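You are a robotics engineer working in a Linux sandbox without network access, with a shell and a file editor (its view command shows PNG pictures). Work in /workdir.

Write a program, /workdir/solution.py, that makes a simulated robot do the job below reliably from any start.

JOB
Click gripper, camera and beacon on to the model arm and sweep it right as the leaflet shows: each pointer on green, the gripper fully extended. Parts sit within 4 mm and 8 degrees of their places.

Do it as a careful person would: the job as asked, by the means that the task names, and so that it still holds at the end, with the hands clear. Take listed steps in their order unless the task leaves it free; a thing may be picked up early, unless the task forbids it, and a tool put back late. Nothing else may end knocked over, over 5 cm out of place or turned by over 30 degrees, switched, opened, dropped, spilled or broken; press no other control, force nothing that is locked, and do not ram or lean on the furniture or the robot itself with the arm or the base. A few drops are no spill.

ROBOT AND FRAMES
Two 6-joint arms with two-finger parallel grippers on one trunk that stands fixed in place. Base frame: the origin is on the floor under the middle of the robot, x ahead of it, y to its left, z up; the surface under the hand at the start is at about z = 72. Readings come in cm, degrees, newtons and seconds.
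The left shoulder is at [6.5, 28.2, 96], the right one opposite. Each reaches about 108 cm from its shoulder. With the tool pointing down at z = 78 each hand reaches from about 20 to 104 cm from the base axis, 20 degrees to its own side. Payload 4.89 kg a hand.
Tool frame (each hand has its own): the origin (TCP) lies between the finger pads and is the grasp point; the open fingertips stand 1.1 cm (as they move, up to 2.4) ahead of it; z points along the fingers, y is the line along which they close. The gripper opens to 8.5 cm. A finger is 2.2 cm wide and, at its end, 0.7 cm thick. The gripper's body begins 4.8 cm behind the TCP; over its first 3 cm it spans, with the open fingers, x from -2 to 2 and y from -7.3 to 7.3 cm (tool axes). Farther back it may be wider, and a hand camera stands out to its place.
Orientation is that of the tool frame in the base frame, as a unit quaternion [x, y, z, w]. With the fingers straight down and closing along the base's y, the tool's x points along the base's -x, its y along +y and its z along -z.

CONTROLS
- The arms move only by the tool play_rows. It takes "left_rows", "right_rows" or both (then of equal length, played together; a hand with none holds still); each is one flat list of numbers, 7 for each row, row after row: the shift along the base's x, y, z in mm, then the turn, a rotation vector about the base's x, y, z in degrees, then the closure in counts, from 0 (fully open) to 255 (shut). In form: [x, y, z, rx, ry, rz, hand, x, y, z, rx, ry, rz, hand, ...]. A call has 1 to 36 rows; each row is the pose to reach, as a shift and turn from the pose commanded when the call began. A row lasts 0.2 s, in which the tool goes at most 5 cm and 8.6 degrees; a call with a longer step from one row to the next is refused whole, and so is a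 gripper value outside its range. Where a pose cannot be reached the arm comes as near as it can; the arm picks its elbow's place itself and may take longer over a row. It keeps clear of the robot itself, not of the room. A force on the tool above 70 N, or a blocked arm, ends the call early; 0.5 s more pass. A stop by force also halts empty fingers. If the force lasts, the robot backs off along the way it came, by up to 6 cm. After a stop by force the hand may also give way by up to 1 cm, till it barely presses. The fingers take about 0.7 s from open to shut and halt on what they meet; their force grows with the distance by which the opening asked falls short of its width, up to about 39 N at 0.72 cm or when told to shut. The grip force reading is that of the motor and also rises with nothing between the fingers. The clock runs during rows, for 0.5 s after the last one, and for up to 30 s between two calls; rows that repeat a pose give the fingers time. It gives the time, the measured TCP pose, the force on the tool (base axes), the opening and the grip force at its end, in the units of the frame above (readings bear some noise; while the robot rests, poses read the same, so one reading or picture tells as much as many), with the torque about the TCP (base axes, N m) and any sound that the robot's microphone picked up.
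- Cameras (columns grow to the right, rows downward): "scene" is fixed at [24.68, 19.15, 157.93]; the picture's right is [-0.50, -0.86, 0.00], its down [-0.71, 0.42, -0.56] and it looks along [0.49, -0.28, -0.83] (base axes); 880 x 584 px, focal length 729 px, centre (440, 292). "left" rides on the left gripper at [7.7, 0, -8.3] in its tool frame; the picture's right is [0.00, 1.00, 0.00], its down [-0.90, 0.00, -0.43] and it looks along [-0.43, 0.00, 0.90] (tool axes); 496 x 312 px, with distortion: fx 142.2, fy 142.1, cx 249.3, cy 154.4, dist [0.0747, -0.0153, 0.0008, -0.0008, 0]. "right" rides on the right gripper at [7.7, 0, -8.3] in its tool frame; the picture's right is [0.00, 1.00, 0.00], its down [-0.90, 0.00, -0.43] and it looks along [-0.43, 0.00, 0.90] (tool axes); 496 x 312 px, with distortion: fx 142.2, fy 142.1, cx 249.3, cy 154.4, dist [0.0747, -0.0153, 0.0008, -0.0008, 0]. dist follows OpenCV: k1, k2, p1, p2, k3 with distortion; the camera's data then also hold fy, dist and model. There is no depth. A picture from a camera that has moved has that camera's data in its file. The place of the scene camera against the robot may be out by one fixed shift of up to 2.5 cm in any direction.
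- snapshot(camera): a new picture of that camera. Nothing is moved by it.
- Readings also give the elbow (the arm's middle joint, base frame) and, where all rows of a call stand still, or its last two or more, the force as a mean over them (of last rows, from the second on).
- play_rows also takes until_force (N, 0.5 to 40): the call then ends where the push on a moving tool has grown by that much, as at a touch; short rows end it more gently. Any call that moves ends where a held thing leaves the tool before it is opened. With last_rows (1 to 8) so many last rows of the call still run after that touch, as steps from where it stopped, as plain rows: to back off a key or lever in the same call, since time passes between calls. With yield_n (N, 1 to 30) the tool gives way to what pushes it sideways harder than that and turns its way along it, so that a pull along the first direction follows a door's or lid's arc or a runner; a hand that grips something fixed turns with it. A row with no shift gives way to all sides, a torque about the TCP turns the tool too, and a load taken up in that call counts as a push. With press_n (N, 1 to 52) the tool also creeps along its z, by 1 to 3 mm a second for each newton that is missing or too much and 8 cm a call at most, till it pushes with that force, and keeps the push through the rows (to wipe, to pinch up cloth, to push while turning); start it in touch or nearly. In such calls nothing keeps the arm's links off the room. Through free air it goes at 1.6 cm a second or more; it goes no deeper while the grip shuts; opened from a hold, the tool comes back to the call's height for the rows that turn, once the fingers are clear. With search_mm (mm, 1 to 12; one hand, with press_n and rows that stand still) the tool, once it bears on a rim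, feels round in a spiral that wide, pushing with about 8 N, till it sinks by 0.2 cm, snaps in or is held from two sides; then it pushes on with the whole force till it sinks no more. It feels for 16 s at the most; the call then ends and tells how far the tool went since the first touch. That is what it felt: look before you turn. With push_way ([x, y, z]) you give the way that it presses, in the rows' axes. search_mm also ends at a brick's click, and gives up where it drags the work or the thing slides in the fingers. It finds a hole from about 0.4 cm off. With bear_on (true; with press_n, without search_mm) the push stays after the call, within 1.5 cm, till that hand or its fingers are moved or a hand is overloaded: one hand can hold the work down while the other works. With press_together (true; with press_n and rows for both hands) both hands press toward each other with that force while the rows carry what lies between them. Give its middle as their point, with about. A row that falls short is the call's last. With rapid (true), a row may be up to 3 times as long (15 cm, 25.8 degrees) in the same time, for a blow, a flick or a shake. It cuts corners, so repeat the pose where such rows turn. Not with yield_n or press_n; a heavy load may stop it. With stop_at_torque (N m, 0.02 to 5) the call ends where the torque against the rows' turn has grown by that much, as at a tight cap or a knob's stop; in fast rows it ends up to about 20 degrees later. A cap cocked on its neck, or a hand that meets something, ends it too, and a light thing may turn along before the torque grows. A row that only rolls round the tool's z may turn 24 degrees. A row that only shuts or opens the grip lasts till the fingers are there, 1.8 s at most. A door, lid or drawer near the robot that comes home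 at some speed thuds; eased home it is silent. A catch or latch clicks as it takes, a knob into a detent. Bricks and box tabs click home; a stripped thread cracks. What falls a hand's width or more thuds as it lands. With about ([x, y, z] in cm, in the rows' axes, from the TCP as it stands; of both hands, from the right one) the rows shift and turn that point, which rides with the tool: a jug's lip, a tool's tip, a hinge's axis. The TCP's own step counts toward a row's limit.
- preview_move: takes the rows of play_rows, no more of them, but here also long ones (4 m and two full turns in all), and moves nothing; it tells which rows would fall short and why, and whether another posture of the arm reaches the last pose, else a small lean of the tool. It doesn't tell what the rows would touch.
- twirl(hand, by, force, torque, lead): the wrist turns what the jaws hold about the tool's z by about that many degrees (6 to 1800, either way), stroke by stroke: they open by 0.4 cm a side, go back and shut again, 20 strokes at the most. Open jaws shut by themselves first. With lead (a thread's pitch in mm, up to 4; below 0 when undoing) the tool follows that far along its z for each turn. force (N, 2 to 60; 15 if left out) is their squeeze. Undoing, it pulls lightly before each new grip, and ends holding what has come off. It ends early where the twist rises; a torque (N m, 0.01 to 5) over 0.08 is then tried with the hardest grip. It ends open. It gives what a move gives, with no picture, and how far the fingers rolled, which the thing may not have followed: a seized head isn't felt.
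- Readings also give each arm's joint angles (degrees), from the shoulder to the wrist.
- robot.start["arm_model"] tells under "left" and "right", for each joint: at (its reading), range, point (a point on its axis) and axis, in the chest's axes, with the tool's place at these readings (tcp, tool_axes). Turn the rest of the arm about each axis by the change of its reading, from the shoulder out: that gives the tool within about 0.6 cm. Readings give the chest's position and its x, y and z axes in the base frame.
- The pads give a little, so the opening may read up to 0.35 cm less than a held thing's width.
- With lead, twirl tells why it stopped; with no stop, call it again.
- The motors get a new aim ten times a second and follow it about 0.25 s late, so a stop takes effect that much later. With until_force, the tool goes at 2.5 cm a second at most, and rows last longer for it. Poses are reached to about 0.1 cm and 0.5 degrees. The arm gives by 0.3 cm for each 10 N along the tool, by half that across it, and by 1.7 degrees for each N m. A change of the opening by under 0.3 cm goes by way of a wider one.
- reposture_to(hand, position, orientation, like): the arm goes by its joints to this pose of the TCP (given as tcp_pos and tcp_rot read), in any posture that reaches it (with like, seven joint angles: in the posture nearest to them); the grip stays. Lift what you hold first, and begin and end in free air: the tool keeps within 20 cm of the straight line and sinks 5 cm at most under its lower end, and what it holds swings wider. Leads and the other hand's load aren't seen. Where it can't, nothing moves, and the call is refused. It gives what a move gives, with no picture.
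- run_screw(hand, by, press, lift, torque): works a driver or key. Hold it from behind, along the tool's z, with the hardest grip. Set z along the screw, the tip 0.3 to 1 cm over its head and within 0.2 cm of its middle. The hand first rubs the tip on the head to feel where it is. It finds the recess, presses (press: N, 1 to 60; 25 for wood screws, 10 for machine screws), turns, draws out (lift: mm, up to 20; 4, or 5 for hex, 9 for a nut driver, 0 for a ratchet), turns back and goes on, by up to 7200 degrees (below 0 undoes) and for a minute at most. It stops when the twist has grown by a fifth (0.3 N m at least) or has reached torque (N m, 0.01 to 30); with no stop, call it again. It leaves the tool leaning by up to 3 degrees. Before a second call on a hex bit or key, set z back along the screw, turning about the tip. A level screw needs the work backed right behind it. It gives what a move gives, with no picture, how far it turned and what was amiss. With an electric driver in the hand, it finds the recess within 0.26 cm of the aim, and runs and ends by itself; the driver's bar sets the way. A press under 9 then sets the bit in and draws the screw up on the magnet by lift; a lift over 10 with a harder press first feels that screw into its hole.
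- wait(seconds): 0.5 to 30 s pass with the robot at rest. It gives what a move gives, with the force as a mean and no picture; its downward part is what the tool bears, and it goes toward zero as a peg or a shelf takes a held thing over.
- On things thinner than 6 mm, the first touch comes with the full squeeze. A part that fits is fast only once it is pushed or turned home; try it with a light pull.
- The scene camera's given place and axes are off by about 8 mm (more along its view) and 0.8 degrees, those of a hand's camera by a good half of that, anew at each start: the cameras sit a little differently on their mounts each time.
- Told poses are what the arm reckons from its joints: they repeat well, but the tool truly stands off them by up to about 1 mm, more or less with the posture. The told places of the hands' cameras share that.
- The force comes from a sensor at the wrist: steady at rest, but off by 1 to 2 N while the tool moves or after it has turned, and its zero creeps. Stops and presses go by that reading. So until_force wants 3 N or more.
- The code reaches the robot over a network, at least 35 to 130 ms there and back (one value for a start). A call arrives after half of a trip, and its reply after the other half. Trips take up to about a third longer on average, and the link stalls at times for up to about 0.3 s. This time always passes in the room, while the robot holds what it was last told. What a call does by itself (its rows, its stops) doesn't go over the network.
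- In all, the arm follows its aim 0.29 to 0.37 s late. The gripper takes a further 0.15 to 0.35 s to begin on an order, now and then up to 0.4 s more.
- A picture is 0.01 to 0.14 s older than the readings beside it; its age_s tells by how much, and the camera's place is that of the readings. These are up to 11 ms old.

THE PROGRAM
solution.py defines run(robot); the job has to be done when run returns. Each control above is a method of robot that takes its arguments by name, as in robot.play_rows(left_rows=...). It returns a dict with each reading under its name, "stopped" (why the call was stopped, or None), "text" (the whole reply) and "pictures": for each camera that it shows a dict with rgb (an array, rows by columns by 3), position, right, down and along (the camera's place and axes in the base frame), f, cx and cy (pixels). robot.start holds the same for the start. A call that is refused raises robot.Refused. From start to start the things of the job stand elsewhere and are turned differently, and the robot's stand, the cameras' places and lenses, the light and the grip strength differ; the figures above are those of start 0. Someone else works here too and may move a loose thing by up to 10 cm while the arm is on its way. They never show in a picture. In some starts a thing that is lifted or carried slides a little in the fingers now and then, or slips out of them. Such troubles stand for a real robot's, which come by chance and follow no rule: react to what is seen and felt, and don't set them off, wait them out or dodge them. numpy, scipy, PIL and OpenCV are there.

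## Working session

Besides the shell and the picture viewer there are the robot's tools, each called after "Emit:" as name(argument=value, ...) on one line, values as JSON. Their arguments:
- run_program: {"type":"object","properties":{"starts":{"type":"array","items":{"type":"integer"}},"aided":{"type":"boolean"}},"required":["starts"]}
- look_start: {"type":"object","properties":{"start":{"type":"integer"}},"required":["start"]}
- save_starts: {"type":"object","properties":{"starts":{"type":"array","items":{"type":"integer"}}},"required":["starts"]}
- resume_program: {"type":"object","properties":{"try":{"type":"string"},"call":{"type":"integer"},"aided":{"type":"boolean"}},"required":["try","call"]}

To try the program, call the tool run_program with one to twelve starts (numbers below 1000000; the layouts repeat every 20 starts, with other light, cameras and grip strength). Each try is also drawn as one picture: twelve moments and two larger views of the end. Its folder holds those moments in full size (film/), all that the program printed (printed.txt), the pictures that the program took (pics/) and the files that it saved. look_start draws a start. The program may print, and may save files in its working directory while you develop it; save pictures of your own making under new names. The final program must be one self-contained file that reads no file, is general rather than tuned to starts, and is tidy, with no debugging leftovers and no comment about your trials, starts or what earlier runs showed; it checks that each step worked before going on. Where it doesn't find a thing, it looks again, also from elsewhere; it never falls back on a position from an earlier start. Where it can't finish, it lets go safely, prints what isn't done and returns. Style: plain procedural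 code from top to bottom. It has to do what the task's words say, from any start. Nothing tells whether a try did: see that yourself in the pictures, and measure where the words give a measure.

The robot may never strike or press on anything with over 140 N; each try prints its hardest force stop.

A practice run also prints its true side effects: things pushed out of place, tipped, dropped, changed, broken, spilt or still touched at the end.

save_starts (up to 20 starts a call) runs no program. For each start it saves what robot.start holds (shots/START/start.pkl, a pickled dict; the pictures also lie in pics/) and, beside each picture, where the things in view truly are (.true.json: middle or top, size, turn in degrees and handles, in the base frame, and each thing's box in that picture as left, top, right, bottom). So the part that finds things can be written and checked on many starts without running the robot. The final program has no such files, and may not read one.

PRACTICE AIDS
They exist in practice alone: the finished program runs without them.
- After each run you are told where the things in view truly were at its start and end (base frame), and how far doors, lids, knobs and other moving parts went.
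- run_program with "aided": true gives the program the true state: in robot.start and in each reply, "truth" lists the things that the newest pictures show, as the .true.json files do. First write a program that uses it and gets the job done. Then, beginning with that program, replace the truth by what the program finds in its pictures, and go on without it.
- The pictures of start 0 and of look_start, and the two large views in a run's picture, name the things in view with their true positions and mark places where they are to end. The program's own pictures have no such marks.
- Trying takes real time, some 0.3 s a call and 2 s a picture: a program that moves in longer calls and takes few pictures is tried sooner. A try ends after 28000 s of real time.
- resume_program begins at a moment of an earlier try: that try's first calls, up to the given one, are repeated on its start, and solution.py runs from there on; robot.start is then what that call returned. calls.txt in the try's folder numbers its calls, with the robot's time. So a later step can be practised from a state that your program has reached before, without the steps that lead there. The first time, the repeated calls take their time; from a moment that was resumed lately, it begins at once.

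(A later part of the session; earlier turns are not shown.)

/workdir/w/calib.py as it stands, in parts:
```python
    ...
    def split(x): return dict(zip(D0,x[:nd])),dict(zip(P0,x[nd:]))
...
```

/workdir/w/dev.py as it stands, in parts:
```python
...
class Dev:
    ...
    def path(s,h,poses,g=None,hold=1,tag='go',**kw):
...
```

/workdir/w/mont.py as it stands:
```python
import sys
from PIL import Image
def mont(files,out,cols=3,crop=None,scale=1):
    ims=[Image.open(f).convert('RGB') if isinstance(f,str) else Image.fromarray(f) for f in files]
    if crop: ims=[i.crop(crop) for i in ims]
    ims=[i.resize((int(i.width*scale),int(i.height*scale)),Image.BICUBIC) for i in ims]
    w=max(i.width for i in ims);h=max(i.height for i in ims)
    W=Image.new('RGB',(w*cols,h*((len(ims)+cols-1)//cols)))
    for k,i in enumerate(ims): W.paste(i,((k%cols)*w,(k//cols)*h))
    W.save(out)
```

View /tmp/f1.png

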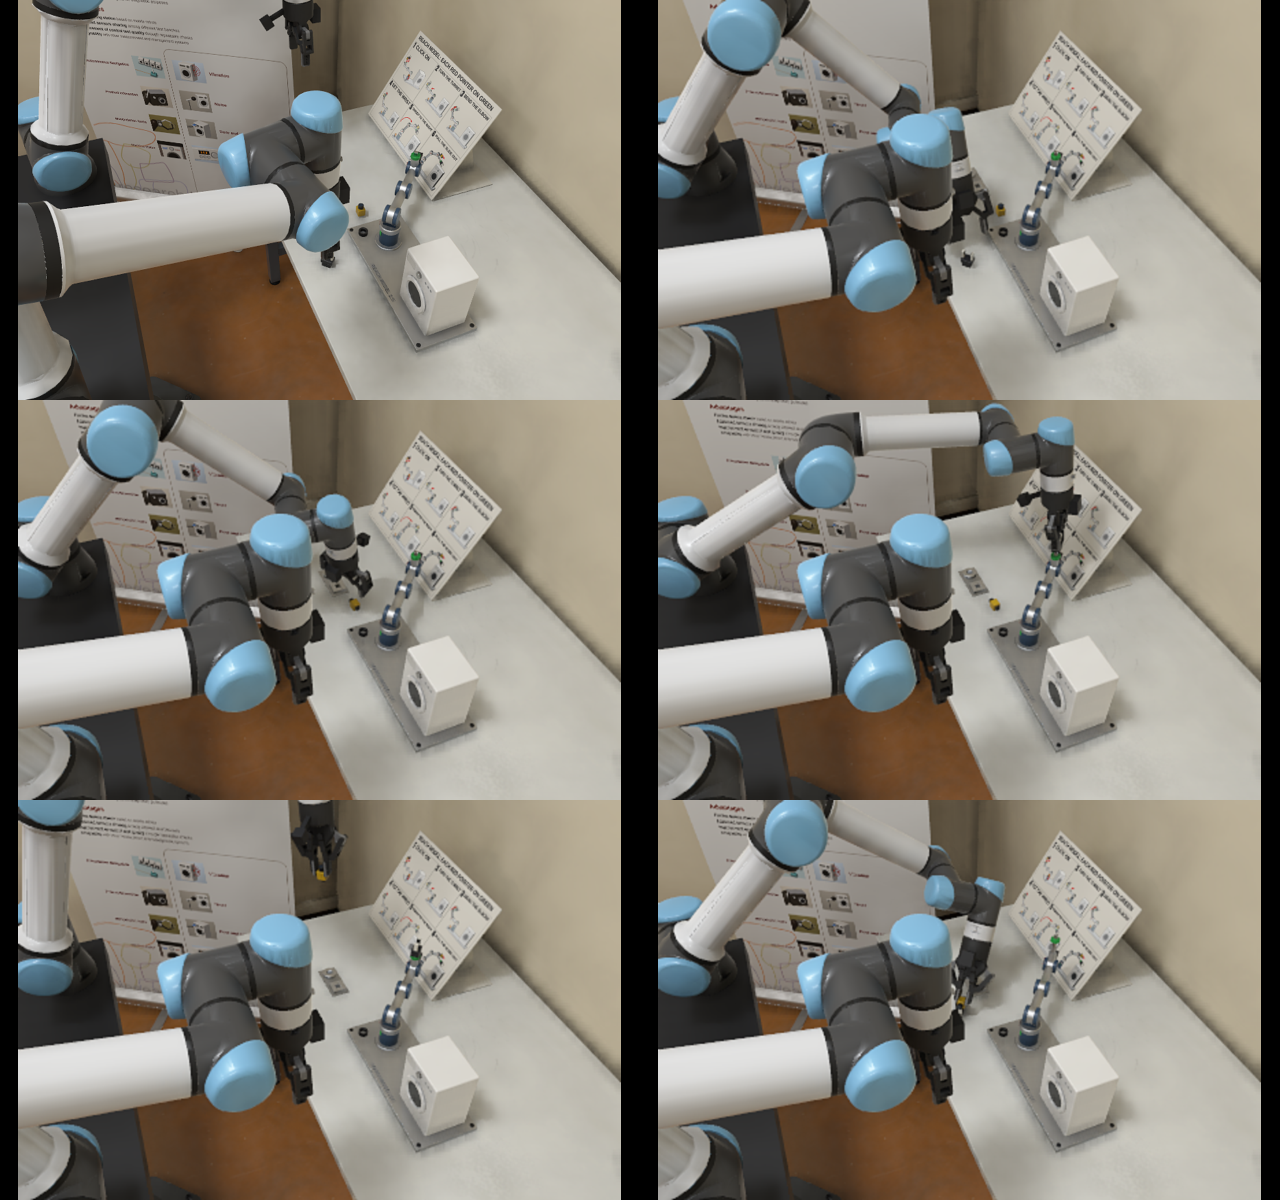

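```bash
cd /workdir/w; cat > sheet.py <<'E'
import sys,glob,os
from PIL import Image,ImageDraw
d=sys.argv[1]; lo,hi=int(sys.argv[2]),int(sys.argv[3]); out=sys.argv[4]; sc=float(sys.argv[5]) if len(sys.argv)>5 else .7
fs=sorted(glob.glob(d+'/pics/*.png'),key=lambda f:int(os.path.basename(f).split('_')[0]))
fs=[f for f in fs if lo<=int(os.path.basename(f).split('_')[0])<=hi and 'scene' not in f]
w,h=int(496*sc),int(312*sc); cols=max(1,1760//w)
W=Image.new('RGB',(w*cols,h*((len(fs)+cols-1)//cols)))
for k,f in enumerate(fs):
    i=Image.open(f).convert('RGB').resize((w,h),Image.BICUBIC); ImageDraw.Draw(i).text((3,3),os.path.basename(f)[:-4],fill=(255,0,0)); W.paste(i,((k%cols)*w,(k//cols)*h))
W.save(out); print(len(fs))
E
python sheet.py ../runs/028_start205 40 135 /tmp/s1.png
```

```text
33
```

View /tmp/s1.png

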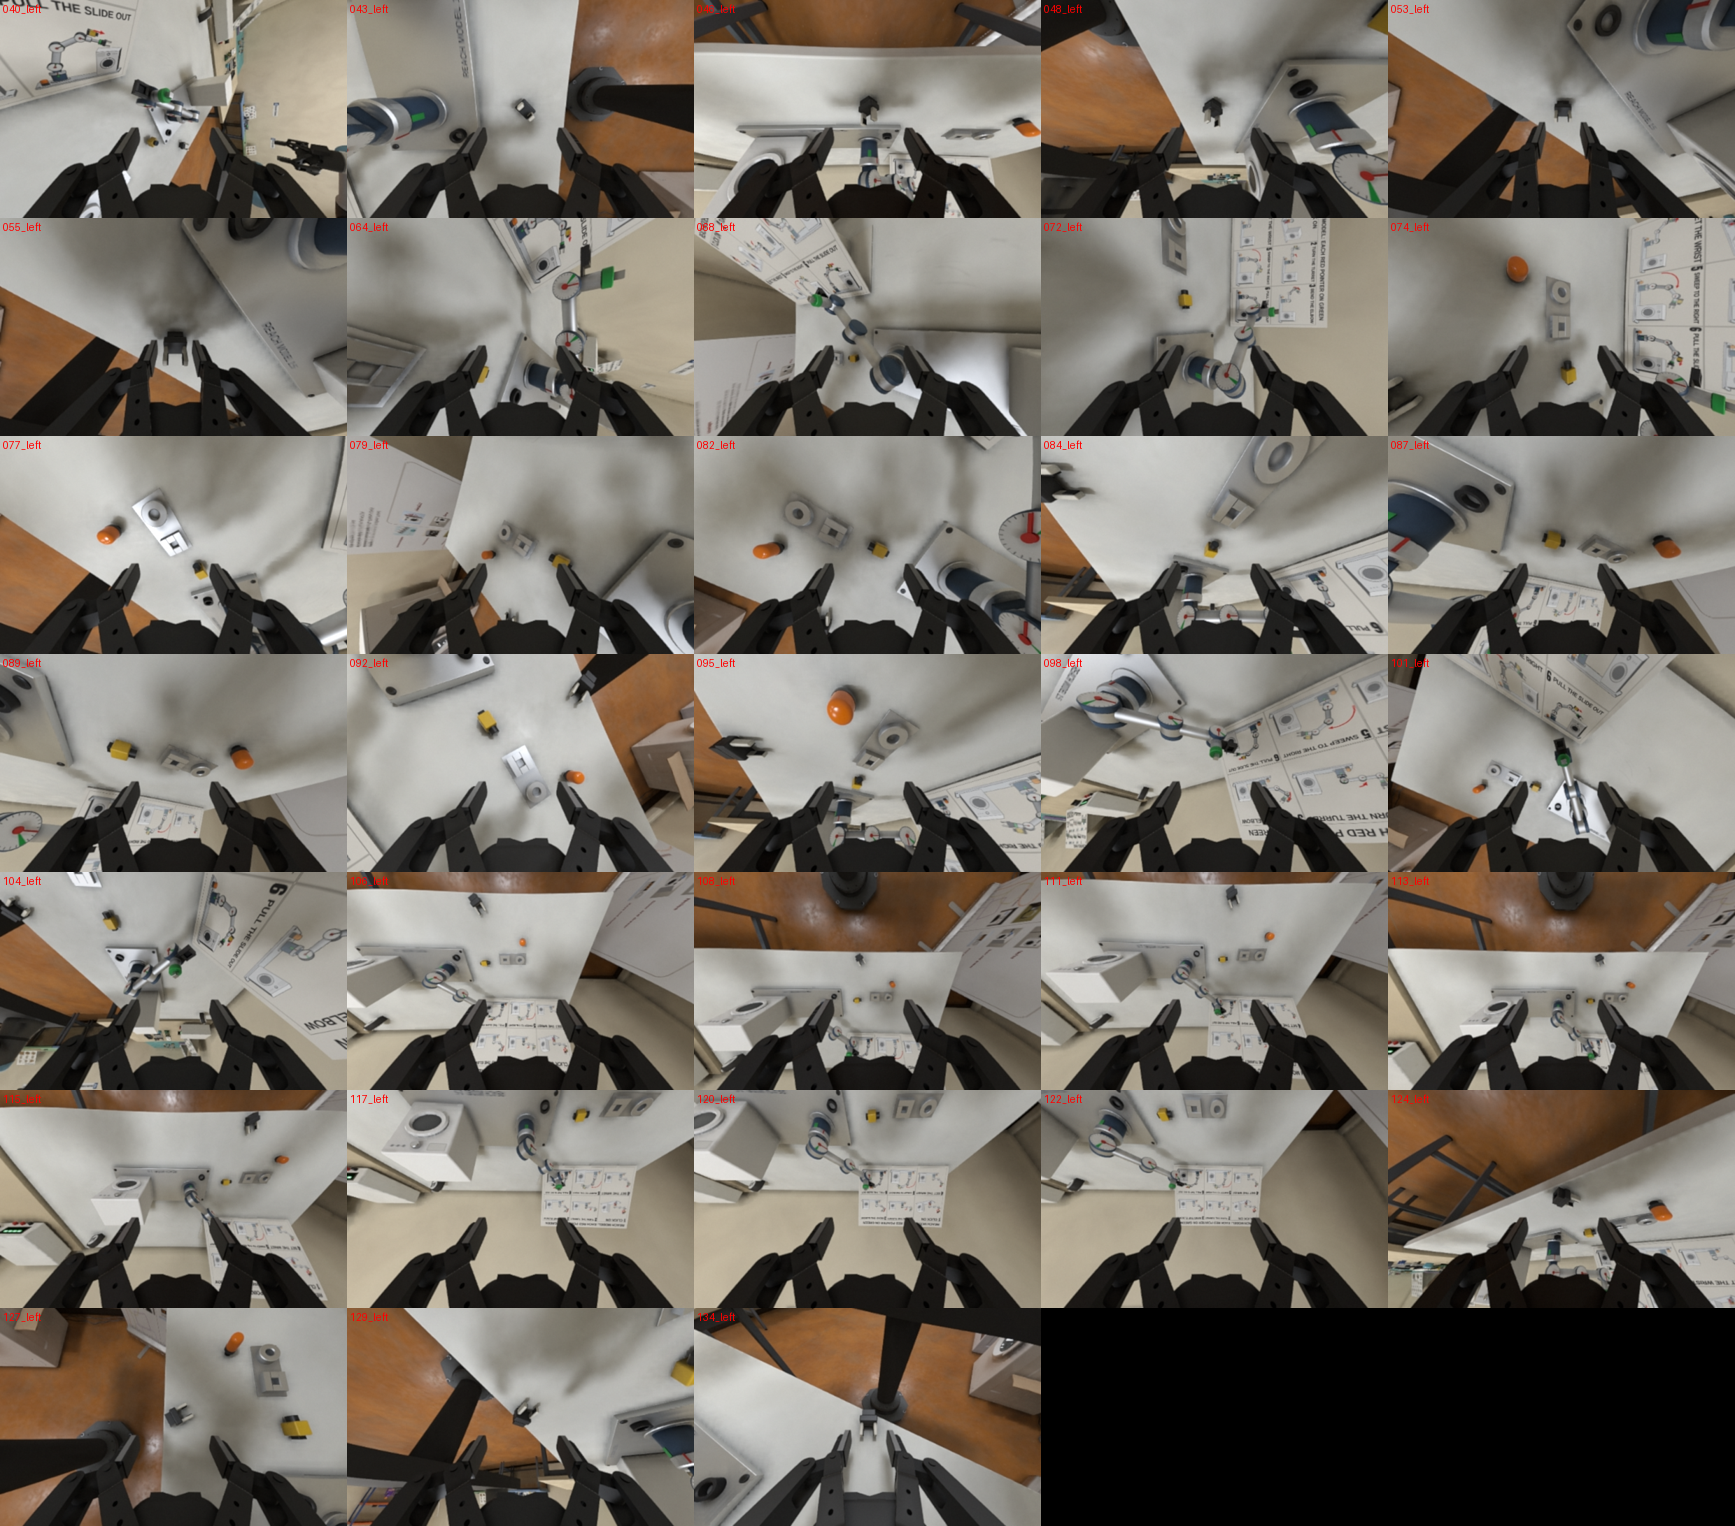

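```bash
cd /workdir/w; python sheet.py ../runs/028_start205 135 290 /tmp/s1.png .6
```

```text
36
```

View /tmp/s1.png

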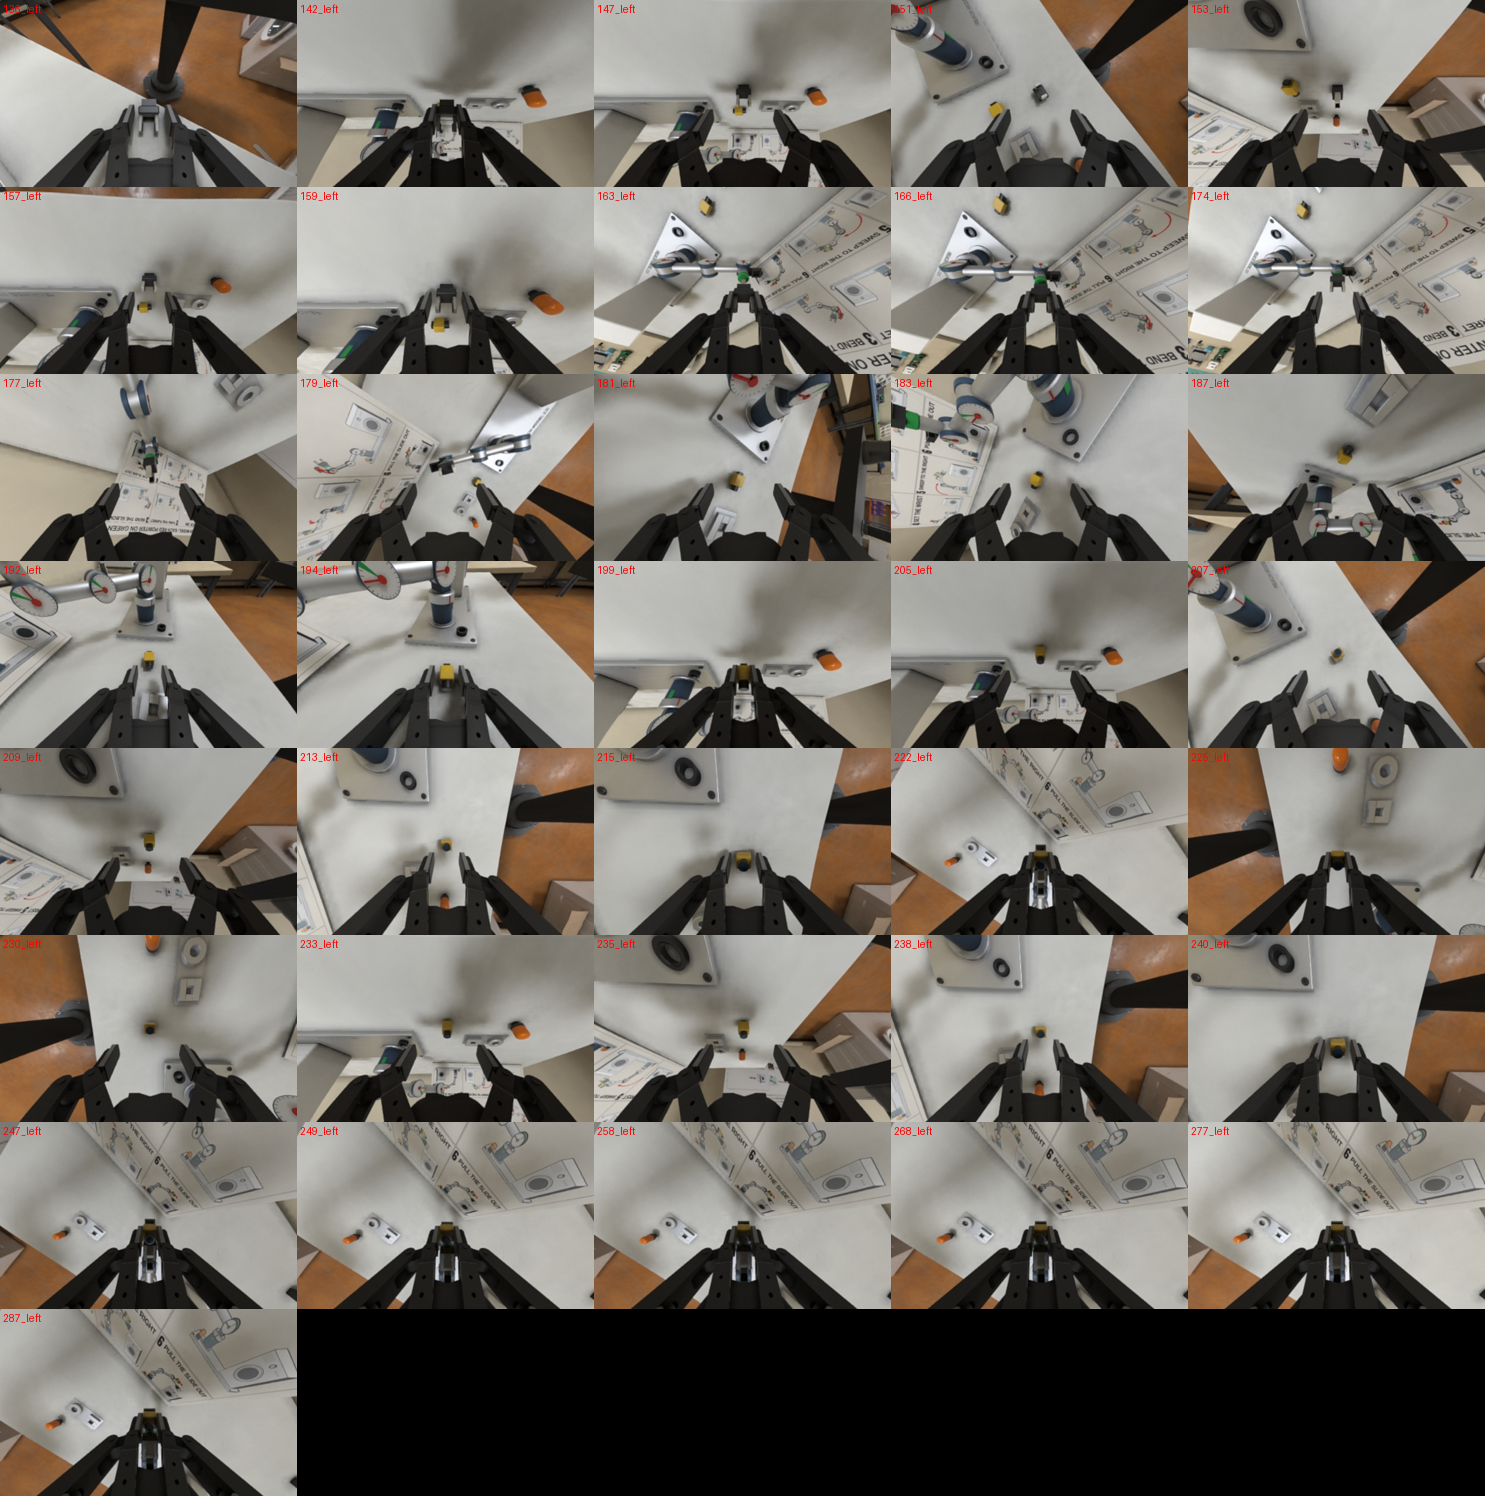

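```bash
cd /workdir/w; python -c "
from mont import mont
d='../runs/028_start205/pics/%03d_left.png'
mont([d%k for k in (194,199,205,209,215,222,240,247,249,258,268,287)],'/tmp/f1.png',cols=4,crop=(190,110,310,260),scale=3.6)
"; python sheet.py ../runs/028_start205 290 480 /tmp/s1.png .6
```

```text
52
```

View /tmp/f1.png

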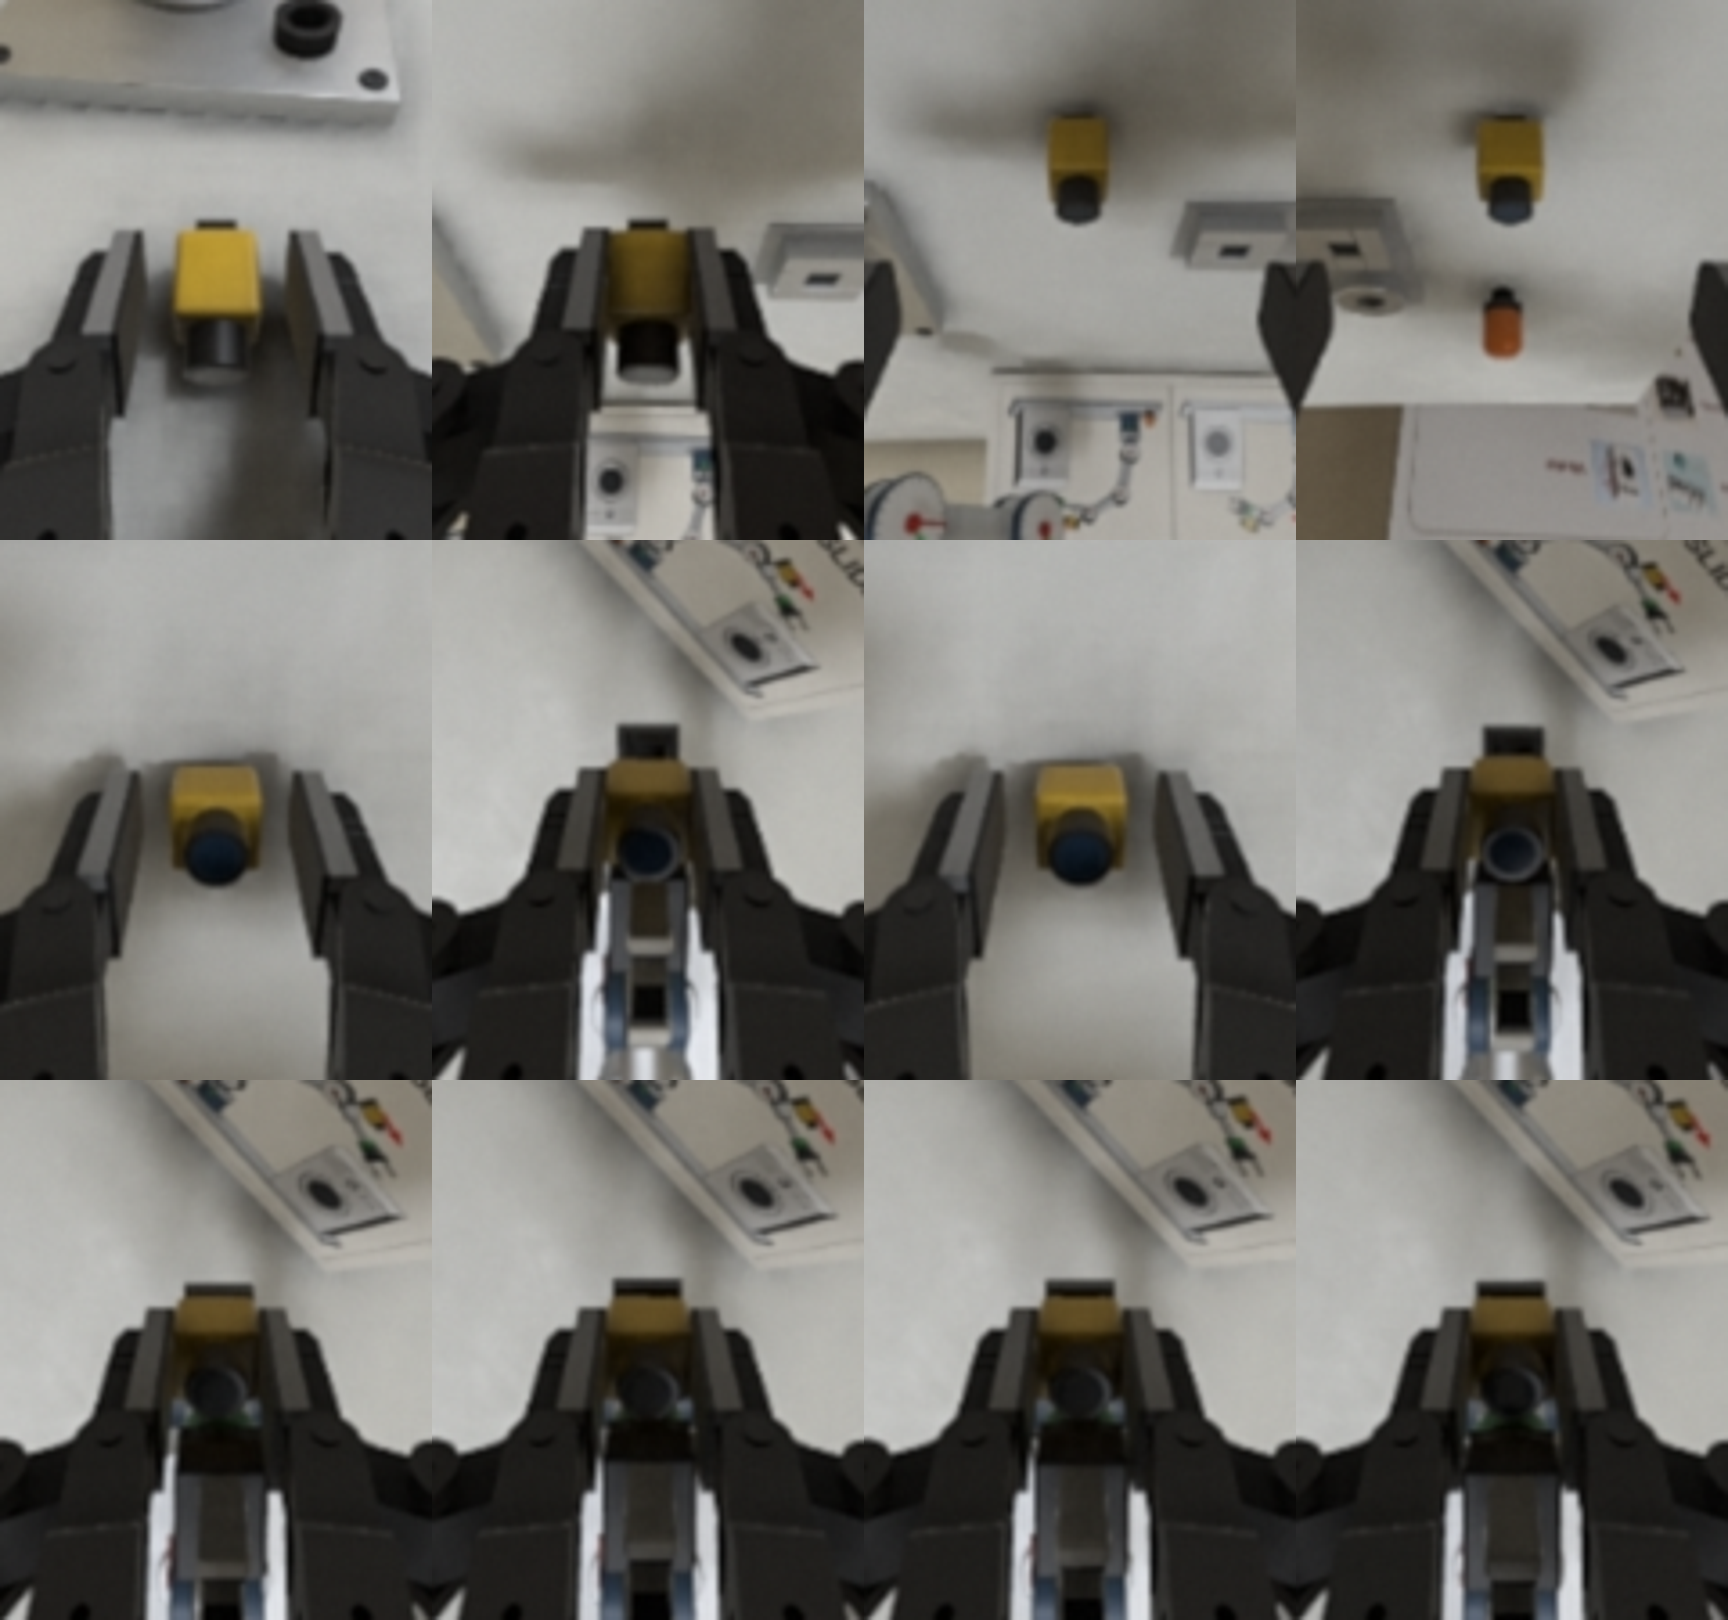

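View /tmp/s1.png

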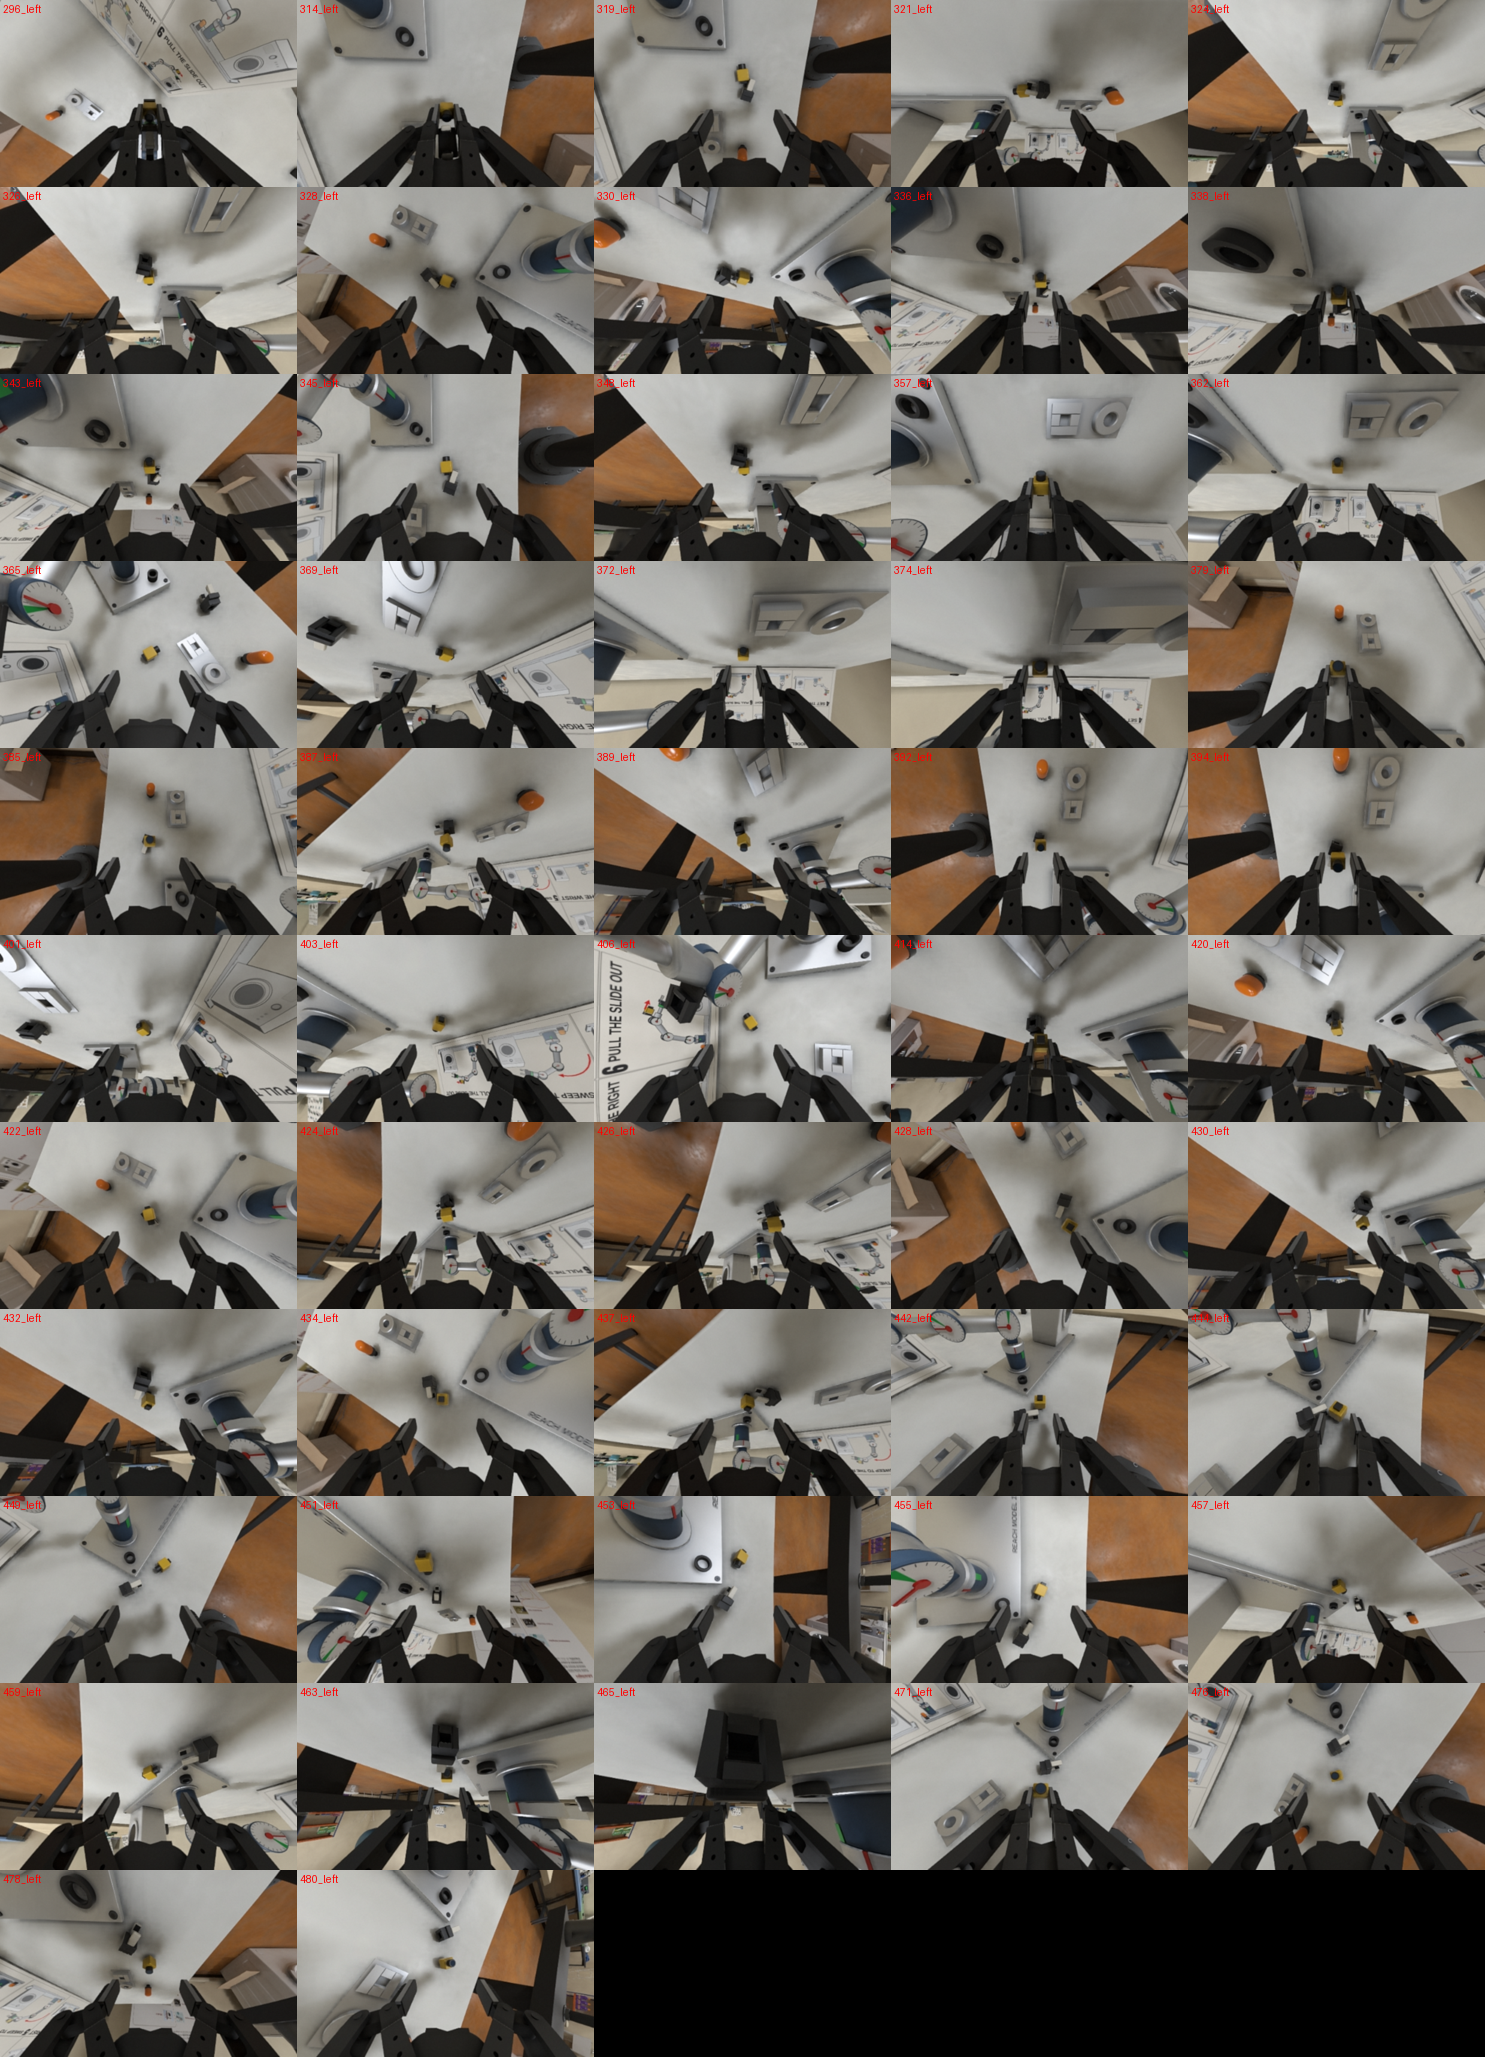

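```bash
cd /workdir/w; cat load.py rp.py; cat ../runs/028_start205/pics/249_left.json; ls ../runs | grep -E "start(5|25|45|205)$"; ls ../shots | head -50; cat ../shots/5/pics/*left*true.json 2>/dev/null | head -60
```

```text
import os,glob,pickle,sys
def load(upto='99'):
    g={}
    for f in sorted(glob.glob('/workdir/w/'+os.environ.get('SRC','src')+'/*.py')):
        if f.split('/')[-1][:2]<=upto: exec(compile(open(f).read(),f,'exec'),g)
    return g
from load import load
from devrun import *
from types import SimpleNamespace
from mont import mont
import cv2
np.set_printoptions(precision=2,suppress=True,linewidth=200)
def overlay(G,v,solids,n,k=3,box=None,reach=2,centre=None):
    e=G.find_edges(v,solids,n,reach)
    im=np.clip(v.image*200,0,255).astype(np.uint8); im=cv2.resize(im,None,fx=k,fy=k,interpolation=cv2.INTER_CUBIC)
    if e is not None:
        for q in G.pixels_of(v,e.points): cv2.circle(im,tuple(int(c*k) for c in q),0,(255,255,0),-1)
        for q,w,o in zip(e.pixels,e.weight,e.offset): cv2.circle(im,tuple(int(c*k) for c in q),1 if k>3 else 0,(255,0,255) if w>.3 and abs(o)<.7 else (0,200,255) if w<=.3 else (255,0,0),-1)
    if box:
        c=centre if centre is not None else np.median(e.pixels,0) if e is not None else (248,156)
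        c=np.clip(np.array(c).astype(int),(box//2,box//2),(496-box//2,312-box//2)); im=im[(c[1]-box//2)*k:(c[1]+box//2)*k,(c[0]-box//2)*k:(c[0]+box//2)*k]
    return im
def watch(g,keep):
    fit0=g['fit']
    def fit(views,bodies,frames_at,backdrops,spread,reaches):
        r=fit0(views,bodies,frames_at,backdrops,spread,reaches)
        keep.append(SimpleNamespace(views=views,n=sum(map(len,bodies)),change=r[0],match=r[1],solids=[g['placed'](zip(frames_at(r[0],v),bodies))+b for v,b in zip(views,backdrops)]))
        return r
    g['fit']=fit
{"position": [96.31, 15.41, 99.17], "right": [0.7069, -0.7073, 0.0006], "down": [-0.6883, -0.6877, 0.2308], "along": [-0.1629, -0.1636, -0.973], "f": 142.2, "cx": 249.3, "cy": 154.4, "fy": 142.1, "dist": [0.0747, -0.0153, 0.0008, -0.0008, 0], "model": "radial", "age_s": 0.028}019_start5
023_start25
025_start45
028_start205
0
1
10
11
12
13
14
15
16
17
18
19
2
3
4
5
6
7
8
9
{"time_s": 0.0, "things": [{"name": "beacon", "centre": [66.3, 26.3, 73.9], "size": [2.3, 2.3, 3.8], "yaw": 91.0, "tilt": 0, "foot_top_z": [72.0, 75.8], "box": [240, 128, 248, 137]}, {"name": "model gripper", "centre": [61.1, -4.0, 74.2], "size": [2.2, 3.0, 4.4], "yaw": 44.0, "tilt": 0, "foot_top_z": [72.0, 76.4], "box": [127, 107, 148, 120]}, {"name": "model camera", "centre": [75.2, 7.9, 73.9], "size": [2.2, 2.0, 3.8], "yaw": -95.0, "tilt": 0, "foot_top_z": [72.0, 75.8], "box": [186, 153, 195, 162]}, {"name": "turret", "centre": [77.5, -3.7, 81.0], "moves": "turns", "axis": [0.0, 0.0, 1.0], "pivot": [77.5, -3.7, 78.0], "now": -45.0, "shut_open": [-45.0, 0.0], "box": [125, 163, 157, 189]}, {"name": "upper arm", "centre": [82.8, 1.6, 82.5], "moves": "turns", "axis": [0.71, -0.71, 0.0], "pivot": [77.5, -3.7, 82.5], "now": -90.0, "shut_open": [-90.0, 45.0], "box": [127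, 173, 174, 205]}, {"name": "parts block", "centre": [73.5, 22.3, 72.6], "size": [11.0, 5.0, 1.2], "yaw": -90.0, "tilt": 0, "foot_top_z": [72.0, 73.2], "box": [216, 144, 249, 157]}, {"name": "slide", "centre": [90.2, 9.0, 86.9], "moves": "slides", "axis": [0.0, 0.0, 1.0], "now": -0.0, "shut_open": [0.0, 3.0]}, {"name": "wrist", "centre": [90.8, 9.6, 84.7], "moves": "turns", "axis": [0.71, -0.71, 0.0], "pivot": [90.2, 9.0, 82.5], "now": 90.0, "shut_open": [-30.0, 90.0], "box": [191, 207, 203, 225]}, {"name": "forearm", "centre": [89.0, 7.8, 82.5], "moves": "turns", "axis": [0.71, -0.71, 0.0], "pivot": [84.2, 3.0, 82.5], "now": -0.0, "shut_open": [0.0, 110.0], "box": [160, 191, 200, 215]}]}
```

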